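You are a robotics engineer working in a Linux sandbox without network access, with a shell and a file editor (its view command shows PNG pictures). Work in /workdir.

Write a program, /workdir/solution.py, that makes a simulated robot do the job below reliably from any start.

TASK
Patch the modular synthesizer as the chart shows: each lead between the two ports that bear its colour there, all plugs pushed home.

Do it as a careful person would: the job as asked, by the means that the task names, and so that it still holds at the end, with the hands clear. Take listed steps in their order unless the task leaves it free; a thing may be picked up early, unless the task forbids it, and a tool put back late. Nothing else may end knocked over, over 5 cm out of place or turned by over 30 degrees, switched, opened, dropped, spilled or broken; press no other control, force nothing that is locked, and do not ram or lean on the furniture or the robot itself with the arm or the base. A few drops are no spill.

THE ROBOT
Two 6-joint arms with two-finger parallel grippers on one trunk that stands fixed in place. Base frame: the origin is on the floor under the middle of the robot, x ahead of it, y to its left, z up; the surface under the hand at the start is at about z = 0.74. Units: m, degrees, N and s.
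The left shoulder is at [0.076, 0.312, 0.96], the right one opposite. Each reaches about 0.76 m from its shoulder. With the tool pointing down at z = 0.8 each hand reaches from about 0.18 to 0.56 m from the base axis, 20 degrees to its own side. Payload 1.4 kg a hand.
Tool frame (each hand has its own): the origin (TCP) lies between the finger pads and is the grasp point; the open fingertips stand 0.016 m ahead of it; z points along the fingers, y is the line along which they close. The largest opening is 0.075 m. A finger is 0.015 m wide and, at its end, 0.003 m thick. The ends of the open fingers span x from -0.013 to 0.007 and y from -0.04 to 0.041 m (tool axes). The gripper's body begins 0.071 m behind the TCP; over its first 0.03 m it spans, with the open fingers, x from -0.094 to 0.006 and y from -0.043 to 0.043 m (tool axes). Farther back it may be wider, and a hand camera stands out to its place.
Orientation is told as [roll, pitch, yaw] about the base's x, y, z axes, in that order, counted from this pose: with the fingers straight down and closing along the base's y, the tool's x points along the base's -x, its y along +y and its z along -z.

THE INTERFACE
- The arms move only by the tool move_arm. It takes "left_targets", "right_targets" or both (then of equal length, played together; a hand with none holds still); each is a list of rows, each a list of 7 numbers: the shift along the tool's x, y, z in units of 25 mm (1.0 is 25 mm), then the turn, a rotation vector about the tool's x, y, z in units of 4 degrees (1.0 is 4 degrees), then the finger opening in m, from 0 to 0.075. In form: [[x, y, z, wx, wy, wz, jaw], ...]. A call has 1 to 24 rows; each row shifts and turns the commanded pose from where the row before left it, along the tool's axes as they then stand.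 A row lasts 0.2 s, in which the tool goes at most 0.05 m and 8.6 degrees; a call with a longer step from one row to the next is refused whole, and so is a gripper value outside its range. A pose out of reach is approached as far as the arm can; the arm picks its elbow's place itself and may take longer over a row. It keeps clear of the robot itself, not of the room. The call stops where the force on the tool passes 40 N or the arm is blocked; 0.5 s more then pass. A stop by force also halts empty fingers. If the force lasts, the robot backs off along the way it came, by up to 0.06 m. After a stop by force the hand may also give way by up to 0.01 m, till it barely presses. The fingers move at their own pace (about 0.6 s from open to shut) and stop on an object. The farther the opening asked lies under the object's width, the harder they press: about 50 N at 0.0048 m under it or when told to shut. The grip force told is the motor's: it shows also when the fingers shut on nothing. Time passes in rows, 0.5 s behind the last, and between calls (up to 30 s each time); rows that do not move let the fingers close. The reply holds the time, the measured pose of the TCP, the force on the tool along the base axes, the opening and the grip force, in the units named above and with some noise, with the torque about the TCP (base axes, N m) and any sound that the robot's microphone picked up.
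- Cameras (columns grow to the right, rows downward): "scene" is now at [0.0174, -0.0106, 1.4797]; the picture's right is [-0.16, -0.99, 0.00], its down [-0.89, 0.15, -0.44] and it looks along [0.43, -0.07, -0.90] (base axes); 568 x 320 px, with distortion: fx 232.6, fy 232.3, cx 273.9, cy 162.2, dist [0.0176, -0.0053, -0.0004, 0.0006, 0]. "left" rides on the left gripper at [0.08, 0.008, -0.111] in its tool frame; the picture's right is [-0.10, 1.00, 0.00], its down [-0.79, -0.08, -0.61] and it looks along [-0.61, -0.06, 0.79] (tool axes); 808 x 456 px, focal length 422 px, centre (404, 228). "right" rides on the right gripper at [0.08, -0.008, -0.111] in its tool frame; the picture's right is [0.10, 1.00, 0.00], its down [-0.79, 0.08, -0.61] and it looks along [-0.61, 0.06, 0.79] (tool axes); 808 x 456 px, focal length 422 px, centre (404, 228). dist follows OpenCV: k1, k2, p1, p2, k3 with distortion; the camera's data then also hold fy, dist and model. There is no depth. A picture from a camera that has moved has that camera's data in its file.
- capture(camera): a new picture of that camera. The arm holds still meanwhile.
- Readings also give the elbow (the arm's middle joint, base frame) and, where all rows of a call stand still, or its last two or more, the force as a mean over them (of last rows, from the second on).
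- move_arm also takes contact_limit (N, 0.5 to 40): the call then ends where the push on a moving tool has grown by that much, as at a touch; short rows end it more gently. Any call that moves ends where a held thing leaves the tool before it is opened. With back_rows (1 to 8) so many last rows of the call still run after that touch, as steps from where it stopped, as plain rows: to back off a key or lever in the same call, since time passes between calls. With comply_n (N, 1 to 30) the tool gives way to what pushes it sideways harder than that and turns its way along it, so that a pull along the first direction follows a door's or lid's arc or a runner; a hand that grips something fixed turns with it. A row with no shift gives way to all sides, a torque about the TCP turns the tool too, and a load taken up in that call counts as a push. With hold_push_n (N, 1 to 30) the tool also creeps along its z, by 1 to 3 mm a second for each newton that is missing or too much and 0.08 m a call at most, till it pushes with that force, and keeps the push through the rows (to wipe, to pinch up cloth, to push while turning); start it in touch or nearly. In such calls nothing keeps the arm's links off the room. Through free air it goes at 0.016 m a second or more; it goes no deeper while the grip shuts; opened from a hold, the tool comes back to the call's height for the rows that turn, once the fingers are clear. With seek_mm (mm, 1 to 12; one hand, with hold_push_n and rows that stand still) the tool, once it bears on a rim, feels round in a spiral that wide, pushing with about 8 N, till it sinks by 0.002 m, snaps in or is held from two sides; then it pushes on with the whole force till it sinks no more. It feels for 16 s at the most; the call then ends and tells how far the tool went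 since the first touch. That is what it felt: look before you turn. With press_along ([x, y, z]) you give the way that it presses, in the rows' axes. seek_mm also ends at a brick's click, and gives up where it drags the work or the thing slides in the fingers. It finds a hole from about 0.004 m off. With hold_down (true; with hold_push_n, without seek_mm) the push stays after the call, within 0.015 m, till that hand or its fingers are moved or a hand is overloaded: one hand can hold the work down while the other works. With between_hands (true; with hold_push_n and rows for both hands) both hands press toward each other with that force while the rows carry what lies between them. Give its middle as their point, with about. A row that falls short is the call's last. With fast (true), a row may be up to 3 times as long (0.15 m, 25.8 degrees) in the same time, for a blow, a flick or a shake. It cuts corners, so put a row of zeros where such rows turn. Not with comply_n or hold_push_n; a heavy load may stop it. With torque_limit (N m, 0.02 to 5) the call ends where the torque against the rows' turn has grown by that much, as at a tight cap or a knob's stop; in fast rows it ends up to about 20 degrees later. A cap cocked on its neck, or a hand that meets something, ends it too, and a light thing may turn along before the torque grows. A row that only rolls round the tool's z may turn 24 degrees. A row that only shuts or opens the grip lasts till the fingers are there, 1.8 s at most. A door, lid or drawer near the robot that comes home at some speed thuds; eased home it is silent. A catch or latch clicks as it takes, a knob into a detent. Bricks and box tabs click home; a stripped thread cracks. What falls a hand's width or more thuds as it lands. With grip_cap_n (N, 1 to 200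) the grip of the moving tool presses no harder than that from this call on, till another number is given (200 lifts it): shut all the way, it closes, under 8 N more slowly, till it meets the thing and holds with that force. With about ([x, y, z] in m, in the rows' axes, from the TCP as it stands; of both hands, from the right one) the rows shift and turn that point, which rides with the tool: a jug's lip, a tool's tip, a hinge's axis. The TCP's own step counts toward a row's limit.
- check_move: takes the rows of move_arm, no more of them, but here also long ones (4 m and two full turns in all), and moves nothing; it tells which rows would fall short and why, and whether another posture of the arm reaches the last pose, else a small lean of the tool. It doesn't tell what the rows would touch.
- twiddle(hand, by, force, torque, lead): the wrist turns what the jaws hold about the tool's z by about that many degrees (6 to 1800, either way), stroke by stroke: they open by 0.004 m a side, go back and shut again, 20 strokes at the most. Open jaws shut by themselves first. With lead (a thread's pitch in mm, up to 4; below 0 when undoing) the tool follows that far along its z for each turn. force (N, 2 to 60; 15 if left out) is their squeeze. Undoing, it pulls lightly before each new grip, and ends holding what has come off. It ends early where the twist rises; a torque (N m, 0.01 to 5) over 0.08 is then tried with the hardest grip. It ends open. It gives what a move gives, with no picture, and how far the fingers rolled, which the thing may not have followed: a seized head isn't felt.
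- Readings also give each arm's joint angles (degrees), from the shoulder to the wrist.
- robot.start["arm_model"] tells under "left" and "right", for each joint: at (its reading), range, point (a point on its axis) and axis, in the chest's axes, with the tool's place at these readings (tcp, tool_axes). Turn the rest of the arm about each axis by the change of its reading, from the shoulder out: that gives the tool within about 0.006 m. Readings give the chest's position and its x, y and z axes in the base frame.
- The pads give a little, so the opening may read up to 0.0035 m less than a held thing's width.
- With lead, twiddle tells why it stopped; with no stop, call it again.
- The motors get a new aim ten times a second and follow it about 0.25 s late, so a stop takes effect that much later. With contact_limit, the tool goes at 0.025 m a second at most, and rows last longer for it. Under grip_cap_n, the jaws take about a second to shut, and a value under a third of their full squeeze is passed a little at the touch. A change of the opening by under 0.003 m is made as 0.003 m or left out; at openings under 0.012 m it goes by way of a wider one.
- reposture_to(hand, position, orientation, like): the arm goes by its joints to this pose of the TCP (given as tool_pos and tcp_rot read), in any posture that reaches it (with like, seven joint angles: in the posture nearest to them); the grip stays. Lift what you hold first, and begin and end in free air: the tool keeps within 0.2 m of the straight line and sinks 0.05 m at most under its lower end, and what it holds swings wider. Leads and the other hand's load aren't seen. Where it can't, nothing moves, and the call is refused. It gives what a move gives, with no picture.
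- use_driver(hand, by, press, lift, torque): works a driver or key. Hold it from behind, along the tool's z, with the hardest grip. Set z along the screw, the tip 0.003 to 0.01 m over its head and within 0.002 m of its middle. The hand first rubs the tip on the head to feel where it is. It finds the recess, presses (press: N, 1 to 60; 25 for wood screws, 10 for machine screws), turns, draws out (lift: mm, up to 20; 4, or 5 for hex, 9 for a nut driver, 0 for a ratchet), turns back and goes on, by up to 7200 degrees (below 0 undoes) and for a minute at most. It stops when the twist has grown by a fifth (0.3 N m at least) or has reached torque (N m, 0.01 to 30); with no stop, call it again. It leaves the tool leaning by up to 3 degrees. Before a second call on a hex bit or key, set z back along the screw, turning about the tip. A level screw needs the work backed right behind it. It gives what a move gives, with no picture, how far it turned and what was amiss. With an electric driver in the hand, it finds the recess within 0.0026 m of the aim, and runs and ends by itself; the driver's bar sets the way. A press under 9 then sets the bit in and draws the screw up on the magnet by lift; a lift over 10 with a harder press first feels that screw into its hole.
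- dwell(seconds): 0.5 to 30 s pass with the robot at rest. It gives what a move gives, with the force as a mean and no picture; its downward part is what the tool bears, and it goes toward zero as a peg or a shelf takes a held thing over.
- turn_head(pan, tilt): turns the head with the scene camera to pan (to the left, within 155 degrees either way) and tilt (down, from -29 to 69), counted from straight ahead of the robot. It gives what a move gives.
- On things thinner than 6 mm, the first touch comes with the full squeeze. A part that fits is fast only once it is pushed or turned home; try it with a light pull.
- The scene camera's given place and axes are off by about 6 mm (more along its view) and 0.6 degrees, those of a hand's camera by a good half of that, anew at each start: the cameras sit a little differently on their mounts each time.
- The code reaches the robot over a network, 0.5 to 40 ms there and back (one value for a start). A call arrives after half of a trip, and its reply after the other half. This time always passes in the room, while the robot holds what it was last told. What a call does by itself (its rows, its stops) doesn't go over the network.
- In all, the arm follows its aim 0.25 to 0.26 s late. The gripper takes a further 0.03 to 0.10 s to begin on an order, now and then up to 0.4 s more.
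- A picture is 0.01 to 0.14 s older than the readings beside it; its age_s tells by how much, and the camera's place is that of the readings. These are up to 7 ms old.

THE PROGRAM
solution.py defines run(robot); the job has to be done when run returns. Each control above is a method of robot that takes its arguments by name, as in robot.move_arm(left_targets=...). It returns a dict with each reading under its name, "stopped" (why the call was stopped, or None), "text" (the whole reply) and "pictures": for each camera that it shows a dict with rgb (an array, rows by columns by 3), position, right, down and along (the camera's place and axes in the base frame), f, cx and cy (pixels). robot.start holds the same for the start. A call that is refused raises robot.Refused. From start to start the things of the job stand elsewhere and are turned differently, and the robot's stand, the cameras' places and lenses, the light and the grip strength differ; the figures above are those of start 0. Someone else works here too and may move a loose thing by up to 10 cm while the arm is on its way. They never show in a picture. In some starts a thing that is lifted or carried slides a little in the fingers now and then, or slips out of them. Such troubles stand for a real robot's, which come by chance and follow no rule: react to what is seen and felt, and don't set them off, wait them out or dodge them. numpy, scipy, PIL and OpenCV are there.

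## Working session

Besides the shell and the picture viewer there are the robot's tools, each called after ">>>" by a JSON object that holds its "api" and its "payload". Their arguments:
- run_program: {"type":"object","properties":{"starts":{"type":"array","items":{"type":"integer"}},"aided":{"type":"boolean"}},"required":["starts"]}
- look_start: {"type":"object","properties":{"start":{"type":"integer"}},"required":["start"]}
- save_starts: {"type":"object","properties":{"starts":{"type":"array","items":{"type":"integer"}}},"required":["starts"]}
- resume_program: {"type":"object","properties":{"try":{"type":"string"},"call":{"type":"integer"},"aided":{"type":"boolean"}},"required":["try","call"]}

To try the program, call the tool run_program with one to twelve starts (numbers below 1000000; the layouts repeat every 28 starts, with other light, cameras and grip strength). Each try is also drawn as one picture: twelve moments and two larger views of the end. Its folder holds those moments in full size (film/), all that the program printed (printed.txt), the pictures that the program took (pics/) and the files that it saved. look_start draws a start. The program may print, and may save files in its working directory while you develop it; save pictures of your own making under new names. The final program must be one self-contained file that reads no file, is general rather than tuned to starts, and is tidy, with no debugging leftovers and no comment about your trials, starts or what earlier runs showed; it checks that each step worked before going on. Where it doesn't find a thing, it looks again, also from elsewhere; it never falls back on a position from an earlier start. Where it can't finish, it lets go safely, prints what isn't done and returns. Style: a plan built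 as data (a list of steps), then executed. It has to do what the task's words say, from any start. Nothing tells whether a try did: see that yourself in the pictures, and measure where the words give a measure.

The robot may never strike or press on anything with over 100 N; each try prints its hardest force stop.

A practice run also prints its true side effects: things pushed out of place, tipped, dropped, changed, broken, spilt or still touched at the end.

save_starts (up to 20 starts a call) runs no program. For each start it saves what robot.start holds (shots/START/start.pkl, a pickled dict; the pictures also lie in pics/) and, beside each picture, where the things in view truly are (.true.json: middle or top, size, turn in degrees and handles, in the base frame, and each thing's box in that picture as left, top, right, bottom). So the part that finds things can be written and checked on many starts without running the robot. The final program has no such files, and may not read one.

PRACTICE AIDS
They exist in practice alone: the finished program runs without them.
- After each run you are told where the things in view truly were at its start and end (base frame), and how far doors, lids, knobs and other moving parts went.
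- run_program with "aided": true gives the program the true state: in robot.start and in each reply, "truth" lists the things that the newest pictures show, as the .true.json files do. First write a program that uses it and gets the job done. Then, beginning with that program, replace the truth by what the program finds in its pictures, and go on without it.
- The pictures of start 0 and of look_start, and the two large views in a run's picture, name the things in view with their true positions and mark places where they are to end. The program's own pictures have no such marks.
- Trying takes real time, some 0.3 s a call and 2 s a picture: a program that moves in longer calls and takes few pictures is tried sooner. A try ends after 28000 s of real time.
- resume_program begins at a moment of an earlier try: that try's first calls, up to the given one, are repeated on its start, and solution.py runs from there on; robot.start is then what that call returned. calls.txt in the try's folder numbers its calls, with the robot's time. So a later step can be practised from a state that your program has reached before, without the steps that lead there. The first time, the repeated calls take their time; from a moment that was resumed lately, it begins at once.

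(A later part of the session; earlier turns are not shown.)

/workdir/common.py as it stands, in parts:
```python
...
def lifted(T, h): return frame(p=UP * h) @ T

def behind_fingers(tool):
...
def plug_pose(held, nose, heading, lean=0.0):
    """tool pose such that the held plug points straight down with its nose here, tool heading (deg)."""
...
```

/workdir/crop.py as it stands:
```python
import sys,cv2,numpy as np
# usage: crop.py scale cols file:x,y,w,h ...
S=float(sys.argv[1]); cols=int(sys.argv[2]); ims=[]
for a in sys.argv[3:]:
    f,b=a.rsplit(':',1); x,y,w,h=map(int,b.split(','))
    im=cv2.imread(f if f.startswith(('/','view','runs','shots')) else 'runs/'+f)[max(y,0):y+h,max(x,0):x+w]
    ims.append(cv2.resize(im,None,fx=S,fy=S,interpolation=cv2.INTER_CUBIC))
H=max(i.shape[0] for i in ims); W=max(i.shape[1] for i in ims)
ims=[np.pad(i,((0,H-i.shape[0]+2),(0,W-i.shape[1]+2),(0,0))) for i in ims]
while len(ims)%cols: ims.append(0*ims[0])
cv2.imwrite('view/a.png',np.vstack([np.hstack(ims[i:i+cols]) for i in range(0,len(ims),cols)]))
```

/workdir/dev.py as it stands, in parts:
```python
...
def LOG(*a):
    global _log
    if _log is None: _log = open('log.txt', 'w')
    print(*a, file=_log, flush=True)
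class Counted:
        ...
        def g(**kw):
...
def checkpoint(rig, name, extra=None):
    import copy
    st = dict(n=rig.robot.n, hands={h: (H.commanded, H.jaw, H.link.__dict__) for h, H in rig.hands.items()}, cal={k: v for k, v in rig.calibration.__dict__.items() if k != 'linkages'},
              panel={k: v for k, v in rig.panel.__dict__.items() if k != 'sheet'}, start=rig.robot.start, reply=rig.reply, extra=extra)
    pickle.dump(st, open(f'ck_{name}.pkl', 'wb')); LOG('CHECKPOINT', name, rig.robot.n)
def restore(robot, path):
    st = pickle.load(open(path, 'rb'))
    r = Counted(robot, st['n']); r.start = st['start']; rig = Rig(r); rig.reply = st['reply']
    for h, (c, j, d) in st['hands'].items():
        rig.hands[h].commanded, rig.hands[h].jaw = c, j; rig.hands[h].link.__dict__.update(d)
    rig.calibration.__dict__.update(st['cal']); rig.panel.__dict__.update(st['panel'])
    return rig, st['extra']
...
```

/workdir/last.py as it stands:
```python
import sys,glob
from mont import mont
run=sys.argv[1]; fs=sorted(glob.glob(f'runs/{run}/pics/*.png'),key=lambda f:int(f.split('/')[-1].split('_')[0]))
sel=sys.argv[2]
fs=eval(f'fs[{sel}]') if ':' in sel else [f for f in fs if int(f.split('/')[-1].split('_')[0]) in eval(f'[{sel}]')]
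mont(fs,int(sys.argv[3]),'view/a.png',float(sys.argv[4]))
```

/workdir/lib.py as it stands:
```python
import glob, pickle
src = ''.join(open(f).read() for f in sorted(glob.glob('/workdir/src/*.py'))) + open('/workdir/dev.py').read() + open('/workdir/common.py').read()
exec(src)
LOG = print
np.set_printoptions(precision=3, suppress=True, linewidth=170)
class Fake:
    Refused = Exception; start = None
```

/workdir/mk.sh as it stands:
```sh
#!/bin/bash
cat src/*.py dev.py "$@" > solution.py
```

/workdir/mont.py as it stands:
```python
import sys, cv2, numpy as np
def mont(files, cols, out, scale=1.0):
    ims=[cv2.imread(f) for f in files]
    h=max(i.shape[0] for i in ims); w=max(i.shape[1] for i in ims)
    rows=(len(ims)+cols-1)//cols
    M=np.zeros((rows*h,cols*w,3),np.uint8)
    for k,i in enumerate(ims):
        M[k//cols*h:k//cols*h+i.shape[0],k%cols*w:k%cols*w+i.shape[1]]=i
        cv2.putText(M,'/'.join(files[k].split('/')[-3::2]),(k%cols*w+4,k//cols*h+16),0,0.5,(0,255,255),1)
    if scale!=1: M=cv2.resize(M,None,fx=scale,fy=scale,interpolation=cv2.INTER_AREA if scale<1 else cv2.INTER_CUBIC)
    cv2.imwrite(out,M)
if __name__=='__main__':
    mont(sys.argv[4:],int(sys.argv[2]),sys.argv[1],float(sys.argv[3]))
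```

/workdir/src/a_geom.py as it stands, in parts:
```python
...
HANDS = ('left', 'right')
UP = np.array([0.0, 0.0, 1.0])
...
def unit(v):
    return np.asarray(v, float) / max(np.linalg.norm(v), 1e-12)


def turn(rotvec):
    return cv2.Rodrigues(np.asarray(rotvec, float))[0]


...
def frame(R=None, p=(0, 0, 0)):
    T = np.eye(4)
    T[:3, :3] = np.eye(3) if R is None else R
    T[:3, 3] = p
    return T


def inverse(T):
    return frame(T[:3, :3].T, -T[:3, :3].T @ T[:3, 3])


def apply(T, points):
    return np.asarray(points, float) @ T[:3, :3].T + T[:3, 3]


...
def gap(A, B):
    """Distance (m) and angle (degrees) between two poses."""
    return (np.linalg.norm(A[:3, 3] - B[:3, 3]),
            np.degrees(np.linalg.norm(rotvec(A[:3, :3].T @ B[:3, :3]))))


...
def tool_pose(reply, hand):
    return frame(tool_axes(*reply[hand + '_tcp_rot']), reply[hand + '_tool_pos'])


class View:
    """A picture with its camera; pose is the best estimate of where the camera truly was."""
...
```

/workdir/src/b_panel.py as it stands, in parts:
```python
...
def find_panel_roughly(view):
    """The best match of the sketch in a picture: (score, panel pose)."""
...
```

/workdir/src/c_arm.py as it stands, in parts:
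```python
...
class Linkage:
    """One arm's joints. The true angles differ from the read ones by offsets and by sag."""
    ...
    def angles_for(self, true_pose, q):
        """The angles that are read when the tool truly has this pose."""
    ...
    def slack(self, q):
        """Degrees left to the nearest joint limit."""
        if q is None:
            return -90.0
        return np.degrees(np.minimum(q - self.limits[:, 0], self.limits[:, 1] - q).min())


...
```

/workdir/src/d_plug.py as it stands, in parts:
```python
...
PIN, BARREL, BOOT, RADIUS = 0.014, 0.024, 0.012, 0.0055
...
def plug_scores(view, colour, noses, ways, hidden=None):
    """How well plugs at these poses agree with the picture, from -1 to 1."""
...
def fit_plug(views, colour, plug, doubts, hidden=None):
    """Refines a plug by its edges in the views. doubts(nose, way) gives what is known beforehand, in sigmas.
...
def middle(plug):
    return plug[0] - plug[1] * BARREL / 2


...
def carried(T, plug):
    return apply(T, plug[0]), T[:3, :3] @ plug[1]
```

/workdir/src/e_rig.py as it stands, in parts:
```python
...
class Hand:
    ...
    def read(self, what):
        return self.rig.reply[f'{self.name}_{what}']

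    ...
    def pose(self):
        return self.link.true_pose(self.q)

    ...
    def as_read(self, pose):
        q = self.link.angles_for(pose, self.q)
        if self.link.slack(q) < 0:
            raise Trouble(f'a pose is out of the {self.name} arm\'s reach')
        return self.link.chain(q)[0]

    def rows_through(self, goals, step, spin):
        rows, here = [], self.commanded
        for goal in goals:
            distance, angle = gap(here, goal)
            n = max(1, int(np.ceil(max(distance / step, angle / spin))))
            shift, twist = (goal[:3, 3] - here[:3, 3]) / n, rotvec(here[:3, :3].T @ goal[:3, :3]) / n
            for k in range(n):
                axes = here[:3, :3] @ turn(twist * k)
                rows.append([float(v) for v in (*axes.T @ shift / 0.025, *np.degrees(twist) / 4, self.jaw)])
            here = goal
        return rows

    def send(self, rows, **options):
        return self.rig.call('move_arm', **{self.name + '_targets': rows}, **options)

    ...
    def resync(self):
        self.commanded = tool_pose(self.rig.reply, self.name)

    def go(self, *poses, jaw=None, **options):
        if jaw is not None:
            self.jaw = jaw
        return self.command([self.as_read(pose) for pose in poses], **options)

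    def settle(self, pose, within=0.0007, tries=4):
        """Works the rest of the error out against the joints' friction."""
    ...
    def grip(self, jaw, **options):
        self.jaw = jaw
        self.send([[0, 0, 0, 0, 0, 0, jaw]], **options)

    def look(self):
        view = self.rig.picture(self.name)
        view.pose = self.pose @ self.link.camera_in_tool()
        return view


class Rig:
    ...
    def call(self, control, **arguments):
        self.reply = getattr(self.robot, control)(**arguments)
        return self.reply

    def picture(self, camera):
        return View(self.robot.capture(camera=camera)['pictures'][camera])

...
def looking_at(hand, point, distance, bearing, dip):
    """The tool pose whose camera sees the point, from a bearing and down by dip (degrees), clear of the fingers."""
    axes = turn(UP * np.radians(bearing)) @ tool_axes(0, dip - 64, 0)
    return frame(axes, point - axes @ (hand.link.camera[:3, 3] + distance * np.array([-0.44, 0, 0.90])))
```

```bash
cd /workdir && cat > exp5.py <<'EOF'

def run(robot):
    rig, (held, port, G) = restore(robot, '/workdir/runs/010_start0/ck_hover.pkl')
    L, R = rig.hands['left'], rig.hands['right']
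    np.set_printoptions(precision=1, suppress=True, linewidth=170)
    R.go(looking_at(R, port + UP * 0.03, 0.30, 55, 35))
    h = np.array([np.cos(np.radians(-35)), np.sin(np.radians(-35)), 0]); l = np.cross(UP, h)
    for seek, a, b in [(0, 0, 0), (0, 1.5, 0), (0, -1.5, 0), (0, 0, 1.5), (0, 0, -1.5), (0, 2.5, 0), (0, -2.5, 0), (0, 0, 2.5), (0, 0, -2.5), (5, 3, 0), (5, -3, 0), (5, 0, 3), (5, 0, -3)]:
        T = frame(p=(a * h + b * l) / 1000) @ G
        L.go(T); L.settle(T)
        def where():
            e = (carried(L.pose, held)[0] - port) * 1000
            return np.array([e @ h, e @ l, e[2]])
        w0 = where()
        opt = dict(seek_mm=seek, hold_push_n=8) if seek else dict(hold_push_n=3)
        t0 = rig.reply['time']
        r = L.send([[0] * 7] * 6, press_along=[float(x) for x in held[1]], **opt)
        LOG('  >', seek, a, b, w0, '->', where(), r['left_ft_force'], round(r['time'] - t0, 1), (r['stopped'] or '')[30:130]); L.look()
        L.resync(); T = L.pose; T[2, 3] = G[2, 3]; L.go(T, step=0.004)
EOF
./mk.sh common.py exp5.py
```

```text
(no output)
```

>>> {"api": "resume_program", "payload": {"try": "010_start0", "call": 68}}

```text
start 0: the program ran to its end; ended at 174 s after 75 calls; force stops 2, the hardest at 44 N; side effects: red patch b is still touched; picture: runs/017_start0/film.png
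truly, at the start (base frame, m): red patch lead middle [0.325, 0.353, 0.751]; red plug middle [0.306, 0.256, 0.754], turned 31.0 degrees; red plug middle [0.344, 0.256, 0.754], turned 89.0 degrees; orange patch lead middle [0.398, 0.353, 0.751]; orange plug middle [0.378, 0.256, 0.754], turned 38.0 degrees; orange plug middle [0.416, 0.256, 0.754], turned 161.0 degrees; yellow patch lead middle [0.36, -0.352, 0.751]; yellow plug middle [0.34, -0.256, 0.754], turned 92.0 degrees; yellow plug middle [0.378, -0.256, 0.754], turned 144.0 degrees; green patch lead middle [0.43, -0.352, 0.751]; green plug middle [0.41, -0.255, 0.754], turned 165.0 degrees; green plug middle [0.448, -0.255, 0.754], turned 21.0 degrees; blue patch lead middle [0.254, 0.353, 0.751]; blue plug middle [0.234, 0.256, 0.754], turned 37.0 degrees; blue plug middle [0.272, 0.256, 0.754], turned 50.0 degrees; purple patch lead middle [0.22, -0.353, 0.751]
truly, at the end (base frame, m): red patch lead middle [0.438, 0.114, 0.817]; red plug middle [0.358, 0.08, 0.814], turned 138.0 degrees; orange patch lead middle [0.398, 0.353, 0.751]; orange plug middle [0.416, 0.256, 0.754], turned 166.0 degrees; yellow patch lead middle [0.36, -0.352, 0.751]; yellow plug middle [0.34, -0.256, 0.754], turned 92.0 degrees; yellow plug middle [0.378, -0.256, 0.754], turned 144.0 degrees; blue patch lead middle [0.254, 0.353, 0.751]; blue plug middle [0.234, 0.256, 0.754], turned 119.0 degrees; blue plug middle [0.272, 0.256, 0.754], turned 115.0 degrees; purple patch lead middle [0.22, -0.353, 0.751]; purple plug middle [0.2, -0.257, 0.754], turned 92.0 degrees; purple plug middle [0.238, -0.257, 0.754], turned 144.0 degrees; white patch lead middle [0.29, -0.353, 0.751]; white plug middle [0.27, -0.256, 0.754],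 turned 165.0 degrees; white plug middle [0.308, -0.256, 0.754], turned 21.0 degrees
```

```bash
cd /workdir && grep "  >" runs/017_start0/log.txt | cut -c1-230;  python crop.py 2 7 $(for f in runs/017_start0/pics/*left.png; do echo $f:355,80,100,110; done)
```

```text
  > 0 0 0 [ 0.   0.1 18.4] -> [ 0.6 -0.3 17.6] [0.4, 0.4, -2.5] 1.8 
  > 0 1.5 0 [ 1.3  0.2 18.7] -> [ 1.4 -0.  11.1] [-4.8, 3.3, 2.8] 1.7 
  > 0 -1.5 0 [-1.8  0.5 19. ] -> [ 1.  -0.2 11.9] [-3.0, 2.0, 6.4] 1.7 
  > 0 0 1.5 [-0.5  1.4 18.7] -> [ 1.4  1.1 10.8] [-6.1, 4.0, 4.6] 1.7 
  > 0 0 -1.5 [ 0.2 -1.8 19.2] -> [ 1.2 -0.5 12.4] [-1.9, 1.3, 5.0] 1.8 
  > 0 2.5 0 [ 2.2 -0.2 19.2] -> [ 2.4 -0.3 17.3] [-0.5, 0.0, -3.2] 1.7 
  > 0 -2.5 0 [-2.8 -0.1 19.2] -> [ 1.4 -0.5 14.3] [-0.4, -0.5, 2.4] 1.7 
  > 0 0 2.5 [-0.7  2.3 19.1] -> [ 2.8  1.4 13. ] [-2.3, 1.3, 1.9] 1.8 
  > 0 0 -2.5 [-0.8 -2.5 18.4] -> [ 3.  -1.6 12.6] [0.7, 0.7, 3.0] 1.7 
  > 5 3 0 [ 2.3 -0.2 18.4] -> [ 4.2 -0.5  7.5] [-7.9, 7.2, 10.8] 6.0 the force on the tool passed its limit at 44 N (the readings are from after the stop); the commanded
  > 5 -3 0 [-3.5  0.2 19.1] -> [-2.2 -1.   0.6] [-7.7, 5.7, 9.7] 9.6 the force on the tool passed its limit at 42 N (the readings are from after the stop); the commanded
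  > 5 0 3 [-0.2  3.2 18.6] -> [14.8  4.3 10. ] [-6.1, 3.9, 12.0] 17.9 
  > 5 0 -3 [-8.4 -0.9 13.8] -> [-1.3 -0.7  8.5] [0.8, 0.4, 2.0] 12.0 it sank and bears again, or is held from two sides; the commanded pose is now the measured one
```

View /workdir/view/a.png

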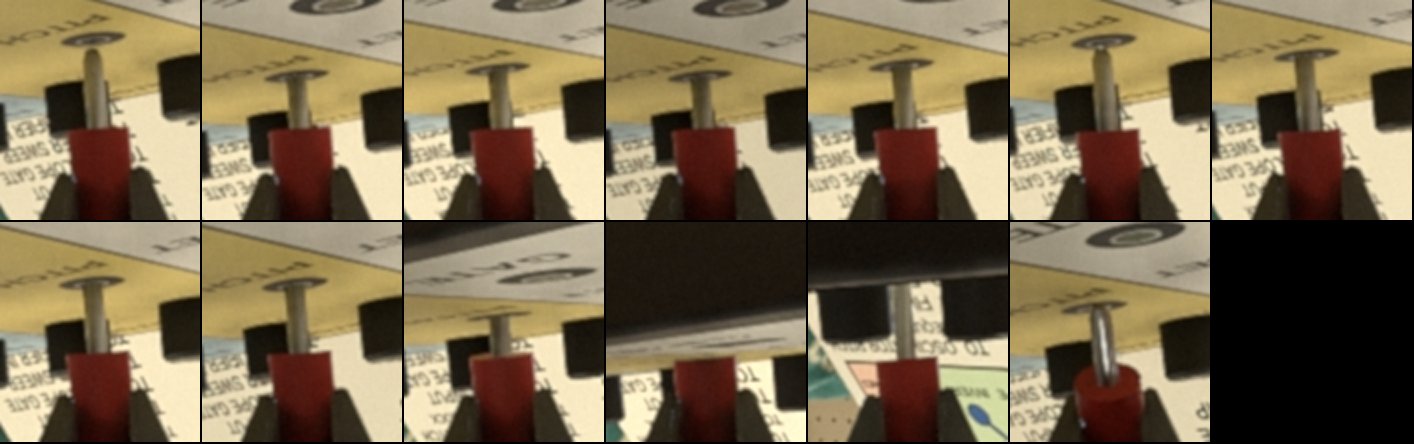

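```bash
cd /workdir && cat > t15.py <<'EOF'
from lib import *
poses=[]
for s in range(28):
    st=pickle.load(open(f'shots/{s}/start.pkl','rb'))
    sc,P=find_panel_roughly(View(st['pictures']['scene'])); poses.append(P)
    print(s,round(sc,2),P[:2,3],round(np.degrees(np.arctan2(P[1,0],P[0,0]))),end=' | ')
pickle.dump(poses,open('panels.pkl','wb')); print()
st=pickle.load(open('shots/0/start.pkl','rb'))
links={h:Linkage(st,h) for h in HANDS}
w=np.array([np.sin(np.radians(56)),0,np.cos(np.radians(56))]); held=(np.array([-.001,0,.0125])+w*.018,w)
for h,pts in (('left',[(0.32,0.14),(0.32,0.05),(0.32,-0.16)]),('right',[(0.32,-0.25),(0.35,-0.25),(0.38,-0.25),(0.32,-0.18),(0.32,-0.1),(0.4,0.08)])):
    l=links[h]; s=1 if h=='left' else -1
    for p in pts:
        out=[]
        for hd in (-10,0,10,20,30,40,50,60):
            T=plug_pose(held,np.array([*p,0.795]),-s*hd); q=l.angles_for(T,np.radians([s*40,17,150,-50,90,0]))
            out.append((hd,round(l.slack(q))))
        print(h,p,out)
EOF
python t15.py
```

```text
0 0.85 [ 0.33  -0.002] -6 | 1 0.82 [ 0.366 -0.06 ] -3 | 2 0.64 [ 0.343 -0.044] -3 | 3 0.72 [ 0.357 -0.059] -3 | 4 0.7 [ 0.336 -0.054] 0 | 5 0.86 [ 0.333 -0.061] -3 | 6 0.89 [ 0.33  -0.055] -3 | 7 0.72 [ 0.348 -0.059] -3 | 8 0.75 [ 0.354 -0.057] 0 | 9 0.82 [ 0.374 -0.051] 6 | 10 0.72 [ 0.354 -0.054] 0 | 11 0.87 [ 0.327 -0.037] -12 | 12 0.82 [ 0.352 -0.049] -6 | 13 0.85 [ 0.33  -0.054] -9 | 14 0.69 [ 0.357 -0.063] 0 | 15 0.85 [ 0.267 -0.002] 6 | 16 0.81 [ 0.345 -0.107] -3 | 17 0.82 [ 0.291 -0.002] 6 | 18 0.79 [ 0.357 -0.04 ] -9 | 19 0.82 [ 0.342 -0.05 ] -3 | 20 0.8 [ 0.31  -0.045] 6 | 21 0.88 [ 0.348 -0.108] 0 | 22 0.91 [ 0.323 -0.039] 3 | 23 0.81 [ 0.348 -0.039] 0 | 24 0.85 [ 0.361 -0.044] -6 | 25 0.71 [ 0.342 -0.053] 3 | 26 0.79 [ 0.361 -0.042] -3 | 27 0.83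 [ 0.375 -0.048] 3 | 
left (0.32, 0.14) [(-10, 21), (0, 14), (10, 9), (20, 6), (30, 5), (40, 5), (50, 8), (60, 12)]
left (0.32, 0.05) [(-10, 35), (0, 34), (10, 27), (20, 22), (30, 19), (40, 17), (50, 17), (60, 19)]
left (0.32, -0.16) [(-10, 32), (0, 35), (10, 40), (20, 48), (30, 56), (40, 63), (50, 60), (60, 59)]
right (0.32, -0.25) [(-10, 1), (0, -3), (10, -4), (20, -3), (30, 0), (40, 5), (50, 12), (60, 20)]
right (0.35, -0.25) [(-10, 6), (0, 3), (10, 2), (20, 3), (30, 6), (40, 11), (50, 18), (60, 26)]
right (0.38, -0.25) [(-10, 12), (0, 9), (10, 9), (20, 10), (30, 13), (40, 17), (50, 24), (60, 32)]
right (0.32, -0.18) [(-10, 12), (0, 7), (10, 3), (20, 1), (30, 1), (40, 3), (50, 7), (60, 13)]
right (0.32, -0.1) [(-10, 30), (0, 22), (10, 16), (20, 12), (30, 10), (40, 10), (50, 11), (60, 14)]
right (0.4, 0.08) [(-10, 36), (0, 42), (10, 49), (20, 58), (30, 57), (40, 55), (50, 54), (60, 55)]
```

```bash
cd /workdir && cat >> common.py <<'EOF'

def grasp_of(theta, depth=0.016, at=(-0.001, 0, 0.0115)):
    w = np.array([np.sin(np.radians(theta)), 0, np.cos(np.radians(theta))])
    return np.array(at) + w * depth, w

def gripping(plug, held, heading):
    """The tool pose that has the plug as held, the tool pointing as nearly along heading as that allows."""
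    def axes(way, toward):
        side = unit(np.cross(way, toward))
        return np.c_[way, side, np.cross(way, side)]
    R = axes(plug[1], heading) @ axes(held[1], UP).T
    return frame(R, plug[0] - R @ held[0])

def compass(degrees):
    return np.array([np.cos(np.radians(degrees)), np.sin(np.radians(degrees)), 0])

def find_hanging(views, colour, around):
    eye = views[0].pose[:3, 3]
    across = unit(np.cross(around - eye, UP))
    a, b = (g.ravel() for g in np.meshgrid(np.arange(-0.07, 0.07, 0.002), np.arange(-0.05, 0.05, 0.002)))
    noses = around + a[:, None] * across + b[:, None] * UP
    scores = plug_scores(views[0], colour, noses, np.tile(-UP, (len(noses), 1)))
    best = (-1, None)
    for _ in range(6):
        k = scores.argmax()
        line = noses[k] + np.arange(-0.08, 0.08, 0.0015)[:, None] * unit(noses[k] - eye)
        total = np.mean([plug_scores(view, colour, line, np.tile(-UP, (len(line), 1))) for view in views], 0)
        best = max(best, (total.max(), line[total.argmax()]), key=lambda item: item[0])
        scores[np.linalg.norm(noses - noses[k], axis=1) < 0.008] = -1
    return best[0], (best[1], -UP)

def hanging(nose, way): return way[:2] / 0.12

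def measure_hold(H, views, colour, held, s=(0.003, 0.15)):
    tool = H.pose
    def doubts(n, w):
        n2, w2 = carried(inverse(tool), (n, w))
        return np.r_[(middle((n2, w2)) - middle(held)) / [s[0], 0.0006, s[0]], (w2 - held[1]) / [s[1], 0.02, s[1]]]
    p, sup = fit_plug(views, colour, carried(tool, held), doubts, behind_fingers(tool))
    held = carried(inverse(tool), p)
    LOG('   hold', H.name, np.round(held[0] * 1000, 1), 'theta', round(np.degrees(np.arctan2(held[1][0], held[1][2])), 1), round(held[1][1], 3), sup)
    return held
EOF
cat > exp6.py <<'EOF'

def run(robot):
    rig, (c, d, T) = restore(robot, '/workdir/runs/015_start0/ck_hang.pkl')
    L, R = rig.hands['left'], rig.hands['right']
    L.go(lifted(L.pose, 0.04)); 
    around = L.pose[:3, 3] + (0.01, -0.05, -0.305)
    views = []
    for b, dip in ((35, 20), (85, 15)):
        R.go(looking_at(R, around + UP * 0.012, 0.25, b, dip)); rig.call('dwell', seconds=1.5); views.append(R.look())
    sc, p = find_hanging(views, 'red', around); LOG(sc, p)
    p, sup = fit_plug(views, 'red', p, hanging); LOG(p, sup)
    held = grasp_of(57)
    G = gripping(p, held, compass(60))
    R.go(frame(p=-0.04 * compass(60)) @ G, jaw=0.04); views.append(R.look())
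    p, sup = fit_plug(views, 'red', p, hanging); LOG(p, sup)
    G = gripping(p, held, compass(60))
    R.go(G, step=0.012); R.settle(G); R.look(); L.look()
    R.grip(0, grip_cap_n=8); v = R.look()
    hR = measure_hold(R, [v], 'red', carried(inverse(R.pose), p))
    hL = measure_hold(L, [L.look()], 'red', grasp_of(58))
    checkpoint(rig, 'both', (hL, hR))
EOF
./mk.sh common.py exp6.py
```

```text
(no output)
```

>>> {"api": "resume_program", "payload": {"try": "015_start0", "call": 71}}

```text
start 0: the program ran to its end; ended at 90 s after 16 calls; force stops 0; side effects: red patch a is still touched; red patch b is still touched; red patch is still touched; picture: runs/018_start0/film.png
truly, at the start (base frame, m): red patch lead middle [0.325, 0.353, 0.751]; red plug middle [0.306, 0.256, 0.754], turned 31.0 degrees; red plug middle [0.344, 0.256, 0.754], turned 89.0 degrees; orange patch lead middle [0.398, 0.353, 0.751]; orange plug middle [0.378, 0.256, 0.754], turned 38.0 degrees; orange plug middle [0.416, 0.256, 0.754], turned 161.0 degrees; yellow patch lead middle [0.36, -0.352, 0.751]; yellow plug middle [0.34, -0.256, 0.754], turned 92.0 degrees; yellow plug middle [0.378, -0.256, 0.754], turned 144.0 degrees; green patch lead middle [0.43, -0.352, 0.751]; green plug middle [0.41, -0.255, 0.754], turned 165.0 degrees; green plug middle [0.448, -0.255, 0.754], turned 21.0 degrees; blue patch lead middle [0.254, 0.353, 0.751]; blue plug middle [0.234, 0.256, 0.754], turned 37.0 degrees; blue plug middle [0.272, 0.256, 0.754], turned 50.0 degrees; purple patch lead middle [0.22, -0.353, 0.751]
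truly, at the end (base frame, m): red patch lead middle [0.333, 0.06, 1.092]; red plug middle [0.351, 0.061, 0.926], turned -66.0 degrees; red plug middle [0.351, 0.104, 1.202], turned 112.0 degrees; orange patch lead middle [0.398, 0.353, 0.751]; orange plug middle [0.378, 0.256, 0.754], turned 123.0 degrees; orange plug middle [0.416, 0.256, 0.754], turned 166.0 degrees; yellow patch lead middle [0.36, -0.352, 0.751]; yellow plug middle [0.34, -0.256, 0.754], turned 92.0 degrees; green patch lead middle [0.43, -0.352, 0.751]; green plug middle [0.41, -0.255, 0.754], turned 165.0 degrees; green plug middle [0.448, -0.255, 0.754], turned 21.0 degrees; blue patch lead middle [0.254, 0.353, 0.751]; blue plug middle [0.234, 0.256, 0.754], turned 120.0 degrees; blue plug middle [0.272, 0.256, 0.754], turned 115.0 degrees; purple patch lead middle [0.22, -0.353, 0.751]; purple plug middle [0.2, -0.257, 0.754], turned 92.0 degrees
```

```bash
cd /workdir && grep -v capture runs/018_start0/log.txt | cut -c1-300; python last.py 018_start0 -7: 4 0.48
```

```text
#72 move_arm left t=75.3 2  [0.3342, 0.1086, 1.2243] F [0.7, 2.2, -3.4] w 0.0095 49.8  
#73 move_arm right t=77.0 6  [0.2589, 0.0117, 0.9797] F [-1.0, -1.8, -0.7] w 0.075 0.1  
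#74 dwell right t=79.0 0 {'seconds': 1.5} [0.259, 0.0126, 0.9803] F [-0.7, -2.2, -1.0] w 0.075 0.1  
#76 move_arm right t=81.2 8  [0.329, -0.0429, 0.974] F [-2.8, -0.7, -1.7] w 0.075 0.1  
#77 dwell right t=83.2 0 {'seconds': 1.5} [0.3291, -0.043, 0.9741] F [-1.8, -0.5, -1.5] w 0.075 0.0  
0.8562741340938373 (array([0.3415713 , 0.0623863 , 0.91191034]), array([-0., -0., -1.]))
(array([0.34263529, 0.06322998, 0.9154757 ]), array([ 0.01829749,  0.04707901, -0.99872357])) [39, 39]
#79 move_arm right t=84.9 4  [0.3211, 0.0184, 0.9394] F [0.9, 0.6, 1.1] w 0.04 0.0  
(array([0.34281215, 0.06276238, 0.91513649]), array([ 0.01049377,  0.02849182, -0.99953894])) [33, 33, 19]
#81 move_arm right t=86.4 4  [0.3433, 0.0526, 0.9403] F [-2.9, -3.1, -1.0] w 0.04 0.1  
   settle [-0.   0.1 -2. ] 0.63
#82 move_arm right t=87.2 1  [0.3435, 0.0526, 0.9378] F [0.1, -2.3, -0.2] w 0.04 0.2  
   settle [-0.2  0.1  0.5] 0.43
#85 move_arm right t=90.0 1 {'grip_cap_n': 8} [0.3432, 0.0526, 0.9366] F [0.9, -0.3, 0.3] w 0.0099 21.4  
   hold right [10.4  0.1 20.3] theta 56.2 0.01 [15]
   hold left [11.3 -0.1 20.1] theta 56.3 0.01 [10]
CHECKPOINT both 87
```

View /workdir/view/a.png

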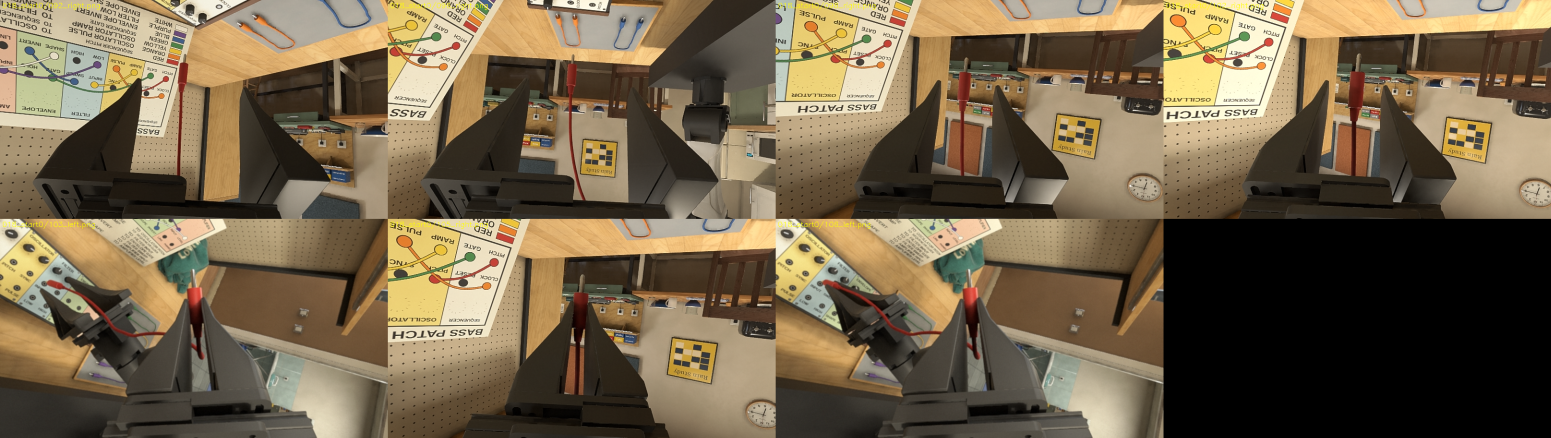

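```bash
cd /workdir && python - <<'EOF'
s=open('src/e_rig.py').read()
s=s.replace('''    def picture(self, camera):''','''    def go(self, step=0.03, spin=7.0, **poses):
        """Moves both hands at once."""
        hands = [self.hands[name] for name in poses]
        goals = [hand.as_read(poses[hand.name]) for hand in hands]
        spans = np.max([gap(hand.commanded, goal) for hand, goal in zip(hands, goals)], 0)
        n = int(np.ceil(max(spans / (step, spin)) + 1e-6))
        rows = [hand.rows_through([goal], step, spin, n) for hand, goal in zip(hands, goals)]
        for first in range(0, n, 24):
            self.call('move_arm', **{hand.name + '_targets': r[first:first + 24] for hand, r in zip(hands, rows)})
        for hand, goal in zip(hands, goals):
            hand.commanded = goal
            LOG('   arrived', hand.name, np.round(gap(goal, tool_pose(self.reply, hand.name)) * np.array([1000, 1]), 1))

    def picture(self, camera):''')
s=s.replace("def rows_through(self, goals, step, spin):","def rows_through(self, goals, step, spin, least=1):").replace("n = max(1, int(np.ceil(max(distance / step, angle / spin))))","n = max(least, int(np.ceil(max(distance / step, angle / spin))))")
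open('src/e_rig.py','w').write(s)
EOF
cat >> common.py <<'EOF'

def hook_pose(H, held, point, swing, lean=15):
    """pin's middle at point; plug swung about y (forward +), leaning back toward own side by lean."""
    way = turn([0, -np.radians(swing), 0]) @ np.array([0, H.side * np.sin(np.radians(lean)), -np.cos(np.radians(lean))])
    return gripping((point - way * PIN / 2, way), held, np.array([0, -H.side, 0.]))
EOF
cat > t16.py <<'EOF'
from lib import *
rig,(hL,hR)=restore(Fake(),'runs/018_start0/ck_both.pkl')
L,R=rig.hands['left'],rig.hands['right']
for M in ((0.33,0,1.0),(0.38,0,1.0),(0.38,0,1.05),(0.3,0,1.0)):
  for lean in (0,15):
    print(M,lean,[(sw,round(L.slack(hook_pose(L,hL,np.array(M),sw,lean)))) for sw in (-60,-45,-30,-15,0,30,45,60,75,90)])
EOF
python t16.py
```

```text
(0.33, 0, 1.0) 0 [(-60, -12), (-45, 11), (-30, 27), (-15, 35), (0, 43), (30, 47), (45, 36), (60, 25), (75, 15), (90, 8)]
(0.33, 0, 1.0) 15 [(-60, -90), (-45, -26), (-30, 2), (-15, 21), (0, 37), (30, 59), (45, 46), (60, 33), (75, 22), (90, 10)]
(0.38, 0, 1.0) 0 [(-60, -90), (-45, -9), (-30, 16), (-15, 33), (0, 40), (30, 54), (45, 42), (60, 31), (75, 21), (90, 9)]
(0.38, 0, 1.0) 15 [(-60, -90), (-45, -90), (-30, -90), (-15, 11), (0, 32), (30, 66), (45, 51), (60, 38), (75, 27), (90, 11)]
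(0.38, 0, 1.05) 0 [(-60, -90), (-45, -90), (-30, 1), (-15, 22), (0, 39), (30, 56), (45, 52), (60, 40), (75, 29), (90, 20)]
(0.38, 0, 1.05) 15 [(-60, -90), (-45, -90), (-30, -90), (-15, -90), (0, 19), (30, 55), (45, 62), (60, 47), (75, 34), (90, 24)]
(0.3, 0, 1.0) 0 [(-60, 0), (-45, 20), (-30, 28), (-15, 36), (0, 45), (30, 43), (45, 33), (60, 22), (75, 12), (90, 5)]
(0.3, 0, 1.0) 15 [(-60, -90), (-45, -10), (-30, 10), (-15, 26), (0, 40), (30, 56), (45, 44), (60, 32), (75, 21), (90, 10)]
```

```bash
cd /workdir && cat > exp7.py <<'EOF'

def pivoted(held, deg, pivot=np.array([0.0, 0, 0.011])):
    return carried(frame(p=pivot) @ frame(turn([0, -np.radians(deg), 0])) @ frame(p=-pivot), held)

def run(robot):
    rig, (hL, hR) = restore(robot, '/workdir/runs/018_start0/ck_both.pkl')
    L, R = rig.hands['left'], rig.hands['right']
    np.set_printoptions(precision=1, suppress=True, linewidth=170)
    M = np.array([0.32, 0, 1.0]); Y = np.array([0, 1., 0])
    TL, TR = hook_pose(L, hL, M - Y * 0.004, 70, 5), hook_pose(R, hR, M + Y * 0.004, -10, 5)
    back = lambda T, h, d: T @ frame(p=-h[1] * d)
    rig.go(left=frame(p=(0, 0.08, 0.03)) @ back(TL, hL, 0.03), right=frame(p=-Y * 0.03) @ TR)
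    rig.go(left=back(TL, hL, 0.025), right=TR, step=0.015); L.look(); R.look(); rig.picture('scene')
    L.go(TL, step=0.008); L.settle(TL); R.settle(TR); L.look(); R.look()
    checkpoint(rig, 'hooked', (hL, hR, TL, TR))
    for H, h, T, O in ((R, hR, TR, L), (L, hL, TL, R)):
        H.grip(0, grip_cap_n=6); 
        pin = apply(T, h[0] + h[1] * PIN / 2) + Y * H.side * 0.005
        for deg in (0, 12, 24, 36):
            g = pivoted(h, deg)
            H.go(frame(T[:3, :3], pin - T[:3, :3] @ (g[0] + g[1] * PIN / 2)), step=0.003)
            LOG('   lag', (H.commanded[:3, 3] - tool_pose(rig.reply, H.name)[:3, 3]) * 1000, (O.commanded[:3, 3] - tool_pose(rig.reply, O.name)[:3, 3]) * 1000)
        H.look(); H.grip(0, grip_cap_n=200); H.look()
        H.go(frame(T[:3, :3], pin - Y * H.side * 0.005 - T[:3, :3] @ (g[0] + g[1] * PIN / 2)), step=0.003)
    rig.go(left=frame(p=Y * 0.05) @ L.pose, right=frame(p=-Y * 0.05) @ R.pose) if False else None
    L.look(); R.look()
EOF
./mk.sh common.py exp7.py
```

```text
(no output)
```

>>> {"api": "resume_program", "payload": {"try": "018_start0", "call": 87}}

```text
start 0: the program ran to its end; ended at 115 s after 36 calls; force stops 0; side effects: red patch a is still touched; red patch b is still touched; red patch is still touched; picture: runs/019_start0/film.png
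truly, at the start (base frame, m): red patch lead middle [0.325, 0.353, 0.751]; red plug middle [0.306, 0.256, 0.754], turned 31.0 degrees; red plug middle [0.344, 0.256, 0.754], turned 89.0 degrees; orange patch lead middle [0.398, 0.353, 0.751]; orange plug middle [0.378, 0.256, 0.754], turned 38.0 degrees; orange plug middle [0.416, 0.256, 0.754], turned 161.0 degrees; yellow patch lead middle [0.36, -0.352, 0.751]; yellow plug middle [0.34, -0.256, 0.754], turned 92.0 degrees; yellow plug middle [0.378, -0.256, 0.754], turned 144.0 degrees; green patch lead middle [0.43, -0.352, 0.751]; green plug middle [0.41, -0.255, 0.754], turned 165.0 degrees; green plug middle [0.448, -0.255, 0.754], turned 21.0 degrees; blue patch lead middle [0.254, 0.353, 0.751]; blue plug middle [0.234, 0.256, 0.754], turned 37.0 degrees; blue plug middle [0.272, 0.256, 0.754], turned 50.0 degrees; purple patch lead middle [0.22, -0.353, 0.751]
truly, at the end (base frame, m): red patch lead middle [0.306, -0.01, 1.087]; red plug middle [0.329, -0.003, 1.016], turned -35.0 degrees; red plug middle [0.31, -0.005, 1.001], turned 83.0 degrees; orange patch lead middle [0.398, 0.353, 0.751]; yellow patch lead middle [0.36, -0.352, 0.751]; yellow plug middle [0.34, -0.256, 0.754], turned 92.0 degrees; yellow plug middle [0.378, -0.256, 0.754], turned 144.0 degrees; green patch lead middle [0.43, -0.352, 0.751]; green plug middle [0.41, -0.255, 0.754], turned 165.0 degrees; green plug middle [0.448, -0.255, 0.754], turned 21.0 degrees; blue patch lead middle [0.254, 0.353, 0.751]; purple patch lead middle [0.22, -0.353, 0.751]; purple plug middle [0.2, -0.257, 0.754], turned 92.0 degrees; purple plug middle [0.238, -0.257, 0.754], turned 144.0 degrees; white patch lead middle [0.29, -0.353, 0.751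]; white plug middle [0.27, -0.256, 0.754], turned 165.0 degrees
```

```bash
cd /workdir && grep -v capture runs/019_start0/log.txt | cut -c1-300; python last.py 019_start0 -11: 4 0.48
```

```text
#88 move_arm left t=92.3 6  [0.2657, 0.0775, 1.0639] F [1.6, -0.8, 1.7] w 0.0095 49.8  
   arrived left [4.1 1.5]
   arrived right [1.2 0.9]
#89 move_arm left t=94.0 6  [0.2669, -0.0039, 1.0298] F [-1.6, 2.4, 0.4] w 0.0095 50.1  
   arrived left [6.4 1.4]
   arrived right [2.2 0.3]
#93 move_arm left t=95.4 4  [0.2901, -0.0015, 1.0209] F [-0.7, 1.7, 0.3] w 0.0095 49.9  
   settle [0.  0.9 6.6] 0.93
#94 move_arm left t=96.1 1  [0.2907, -0.0015, 1.0285] F [-0.3, -1.1, -2.0] w 0.0095 50.0  
   settle [-0.6  0.9 -1. ] 0.48
#95 move_arm left t=96.9 1  [0.29, -0.0013, 1.0291] F [1.4, -1.7, -0.2] w 0.0095 50.2  
   settle [ 0.1  0.7 -1.6] 0.38
#96 move_arm left t=97.6 1  [0.2896, -0.0003, 1.0266] F [1.0, -2.2, -0.1] w 0.0095 49.9  
   settle [ 0.5 -0.3  0.9] 0.64
#97 move_arm left t=98.3 1  [0.2904, -0.0, 1.0266] F [-1.8, 0.6, -0.3] w 0.0095 50.0  
   settle [ 2.   0.6 -0.4] 0.4
#98 move_arm right t=99.0 1  [0.33, -0.0057, 1.0309] F [-2.3, -1.7, -1.0] w 0.0099 22.1  
   settle [ 0.8 -0.6  0.2] 0.34
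#99 move_arm right t=99.8 1  [0.332, -0.0057, 1.0317] F [-3.4, -1.7, -2.4] w 0.0099 21.8  
   settle [-1.2 -0.6 -0.6] 0.35
#100 move_arm right t=100.5 1  [0.3313, -0.0064, 1.0301] F [3.0, 1.0, 0.8] w 0.0099 21.8  
   settle [-0.5  0.1  1. ] 0.54
#101 move_arm right t=101.2 1  [0.3308, -0.0062, 1.0307] F [1.6, 0.7, 0.0] w 0.0099 21.7  
CHECKPOINT hooked 103
#104 move_arm right t=102.0 1 {'grip_cap_n': 6} [0.3307, -0.0062, 1.0303] F [1.7, 1.5, 0.7] w 0.0099 21.6  
#105 move_arm right t=102.9 2  [0.3308, -0.0103, 1.031] F [1.9, 1.1, 1.1] w 0.0099 21.6  
   lag [-0.1 -0.9  0. ] [-0.4  1.7  5.6]
#106 move_arm right t=103.8 2  [0.3306, -0.0141, 1.0307] F [-0.1, 2.2, -1.2] w 0.0099 21.9  
   lag [ 0.1 -1.4 -0.2] [-0.1  2.1  5.6]
#107 move_arm right t=104.8 2  [0.3295, -0.0165, 1.0304] F [1.7, 1.7, 0.9] w 0.0099 21.9  
   lag [ 1.  -3.1 -1.2] [1.  3.4 5.1]
#108 move_arm right t=105.7 2  [0.3286, -0.0188, 1.0303] F [3.5, 3.7, 1.0] w 0.0099 21.7  
   lag [ 1.5 -4.6 -3.3] [2.1 4.6 5.1]
#110 move_arm right t=107.0 1 {'grip_cap_n': 200} [0.3284, -0.0189, 1.0301] F [2.6, 3.9, 1.7] w 0.0095 48.5  
#112 move_arm right t=107.9 2  [0.3281, -0.0171, 1.0292] F [-2.3, -0.1, -1.9] w 0.0095 48.6  
#113 move_arm left t=109.2 1 {'grip_cap_n': 6} [0.2881, -0.0027, 1.0272] F [-0.7, -0.3, 1.6] w 0.0103 8.4  
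#114 move_arm left t=110.1 2  [0.2885, -0.0015, 1.0266] F [-1.0, -1.6, 2.1] w 0.0103 8.5  
   lag [1.7 5.9 0.8] [ 1.5 -1.7 -2.5]
#115 move_arm left t=111.0 2  [0.2883, 0.0014, 1.0265] F [1.5, -4.2, 0.0] w 0.0103 8.5  
   lag [2.4 7.5 0.7] [ 1.7 -2.3 -2.5]
#116 move_arm left t=112.0 2  [0.2892, 0.006, 1.0273] F [-1.1, -3.5, -1.5] w 0.0103 9.2  
   lag [ 2.8  7.2 -0.6] [ 0.8 -3.1 -3.4]
#117 move_arm left t=113.0 2  [0.2908, 0.0087, 1.027] F [0.0, -5.8, 0.4] w 0.0105 9.8  
   lag [ 3.3  8.5 -1.1] [-0.4 -3.6 -3.6]
#119 move_arm left t=113.7 1 {'grip_cap_n': 200} [0.2907, 0.0085, 1.027] F [-0.3, -2.6, 0.1] w 0.0097 50.7  
#121 move_arm left t=114.7 2  [0.291, 0.0064, 1.025] F [-0.2, 2.4, -0.3] w 0.0097 49.6  
```

View /workdir/view/a.png

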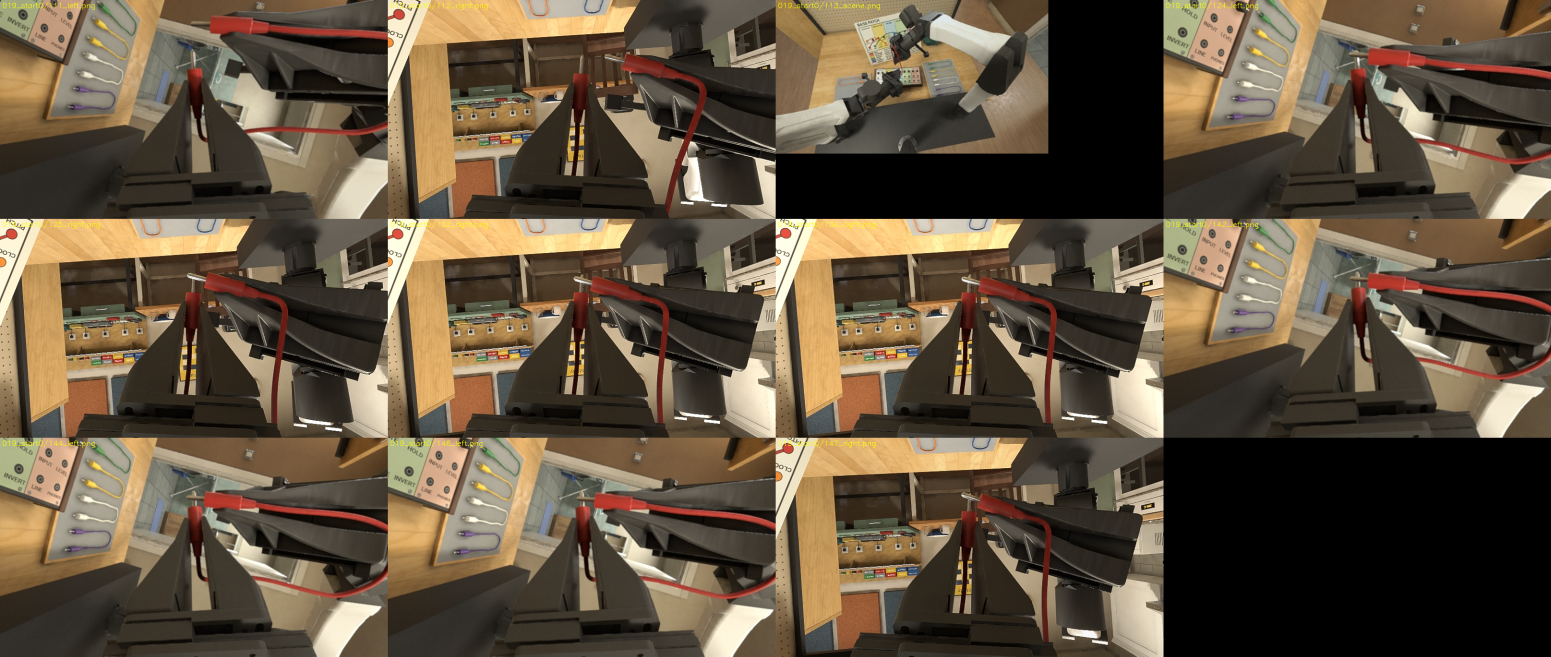

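```bash
cd /workdir && cat > exp7.py <<'EOF'

def pivoted(held, deg, pivot=np.array([0.0, 0, 0.011])):
    return carried(frame(p=pivot) @ frame(turn([0, -np.radians(deg), 0])) @ frame(p=-pivot), held)
def truth(r, word='red plug'):
    return [(t['centre'], t['tilt'], t['yaw']) for t in r.get('truth', []) if word in t['name']]

def run(robot):
    rig, (hL, hR, TL, TR) = restore(robot, '/workdir/runs/019_start0/ck_hooked.pkl')
    L, R = rig.hands['left'], rig.hands['right']
    np.set_printoptions(precision=1, suppress=True, linewidth=170)
    Y = np.array([0, 1., 0])
    R.grip(0, grip_cap_n=200); rig.call('dwell', seconds=0.5)
    for H, h, T, O, cap in ((R, hR, TR, L, 3), (L, hL, TL, R, 5)):
        H.grip(0, grip_cap_n=cap); 
        pin = apply(T, h[0] + h[1] * PIN / 2) + Y * H.side * 0.005
        for deg, extra in ((0, 0), (12, 1), (24, 2), (36, 3), (36, 6), (36, 9)):
            g = pivoted(h, deg)
            H.go(frame(T[:3, :3], pin + Y * H.side * extra / 1000 - T[:3, :3] @ (g[0] + g[1] * PIN / 2)), step=0.002)
            LOG('   >', truth(rig.robot.capture(camera=H.name)))
        H.grip(0, grip_cap_n=200); H.look()
        H.go(frame(T[:3, :3], pin - Y * H.side * 0.005 - T[:3, :3] @ (g[0] + g[1] * PIN / 2)), step=0.003)
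        LOG('   >', truth(rig.robot.capture(camera=H.name)))
EOF
./mk.sh common.py exp7.py
```

```text
(no output)
```

>>> {"api": "resume_program", "payload": {"try": "019_start0", "call": 103, "aided": true}}

```text
start 0: the program ran to its end; ended at 124 s after 36 calls; force stops 0; side effects: red patch a is still touched; red patch b is still touched; red patch is still touched; picture: runs/020_start0/film.png
truly, at the start (base frame, m): red patch lead middle [0.325, 0.353, 0.751]; red plug middle [0.306, 0.256, 0.754], turned 31.0 degrees; red plug middle [0.344, 0.256, 0.754], turned 89.0 degrees; orange patch lead middle [0.398, 0.353, 0.751]; orange plug middle [0.378, 0.256, 0.754], turned 38.0 degrees; orange plug middle [0.416, 0.256, 0.754], turned 161.0 degrees; yellow patch lead middle [0.36, -0.352, 0.751]; yellow plug middle [0.34, -0.256, 0.754], turned 92.0 degrees; yellow plug middle [0.378, -0.256, 0.754], turned 144.0 degrees; green patch lead middle [0.43, -0.352, 0.751]; green plug middle [0.41, -0.255, 0.754], turned 165.0 degrees; green plug middle [0.448, -0.255, 0.754], turned 21.0 degrees; blue patch lead middle [0.254, 0.353, 0.751]; blue plug middle [0.234, 0.256, 0.754], turned 37.0 degrees; blue plug middle [0.272, 0.256, 0.754], turned 50.0 degrees; purple patch lead middle [0.22, -0.353, 0.751]
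truly, at the end (base frame, m): red patch lead middle [0.308, -0.008, 1.083]; red plug middle [0.33, -0.004, 1.013], turned -27.0 degrees; red plug middle [0.313, 0.004, 0.994], turned 95.0 degrees; orange patch lead middle [0.398, 0.353, 0.751]; yellow patch lead middle [0.36, -0.352, 0.751]; yellow plug middle [0.34, -0.256, 0.754], turned 92.0 degrees; yellow plug middle [0.378, -0.256, 0.754], turned 144.0 degrees; green patch lead middle [0.43, -0.352, 0.751]; green plug middle [0.41, -0.255, 0.754], turned 165.0 degrees; green plug middle [0.448, -0.255, 0.754], turned 21.0 degrees; blue patch lead middle [0.254, 0.353, 0.751]; purple patch lead middle [0.22, -0.353, 0.751]; purple plug middle [0.2, -0.257, 0.754], turned 92.0 degrees; purple plug middle [0.238, -0.257, 0.754], turned 144.0 degrees; white patch lead middle [0.29, -0.353, 0.751]; white plug middle [0.27, -0.256, 0.754], turned 165.0 degrees
```

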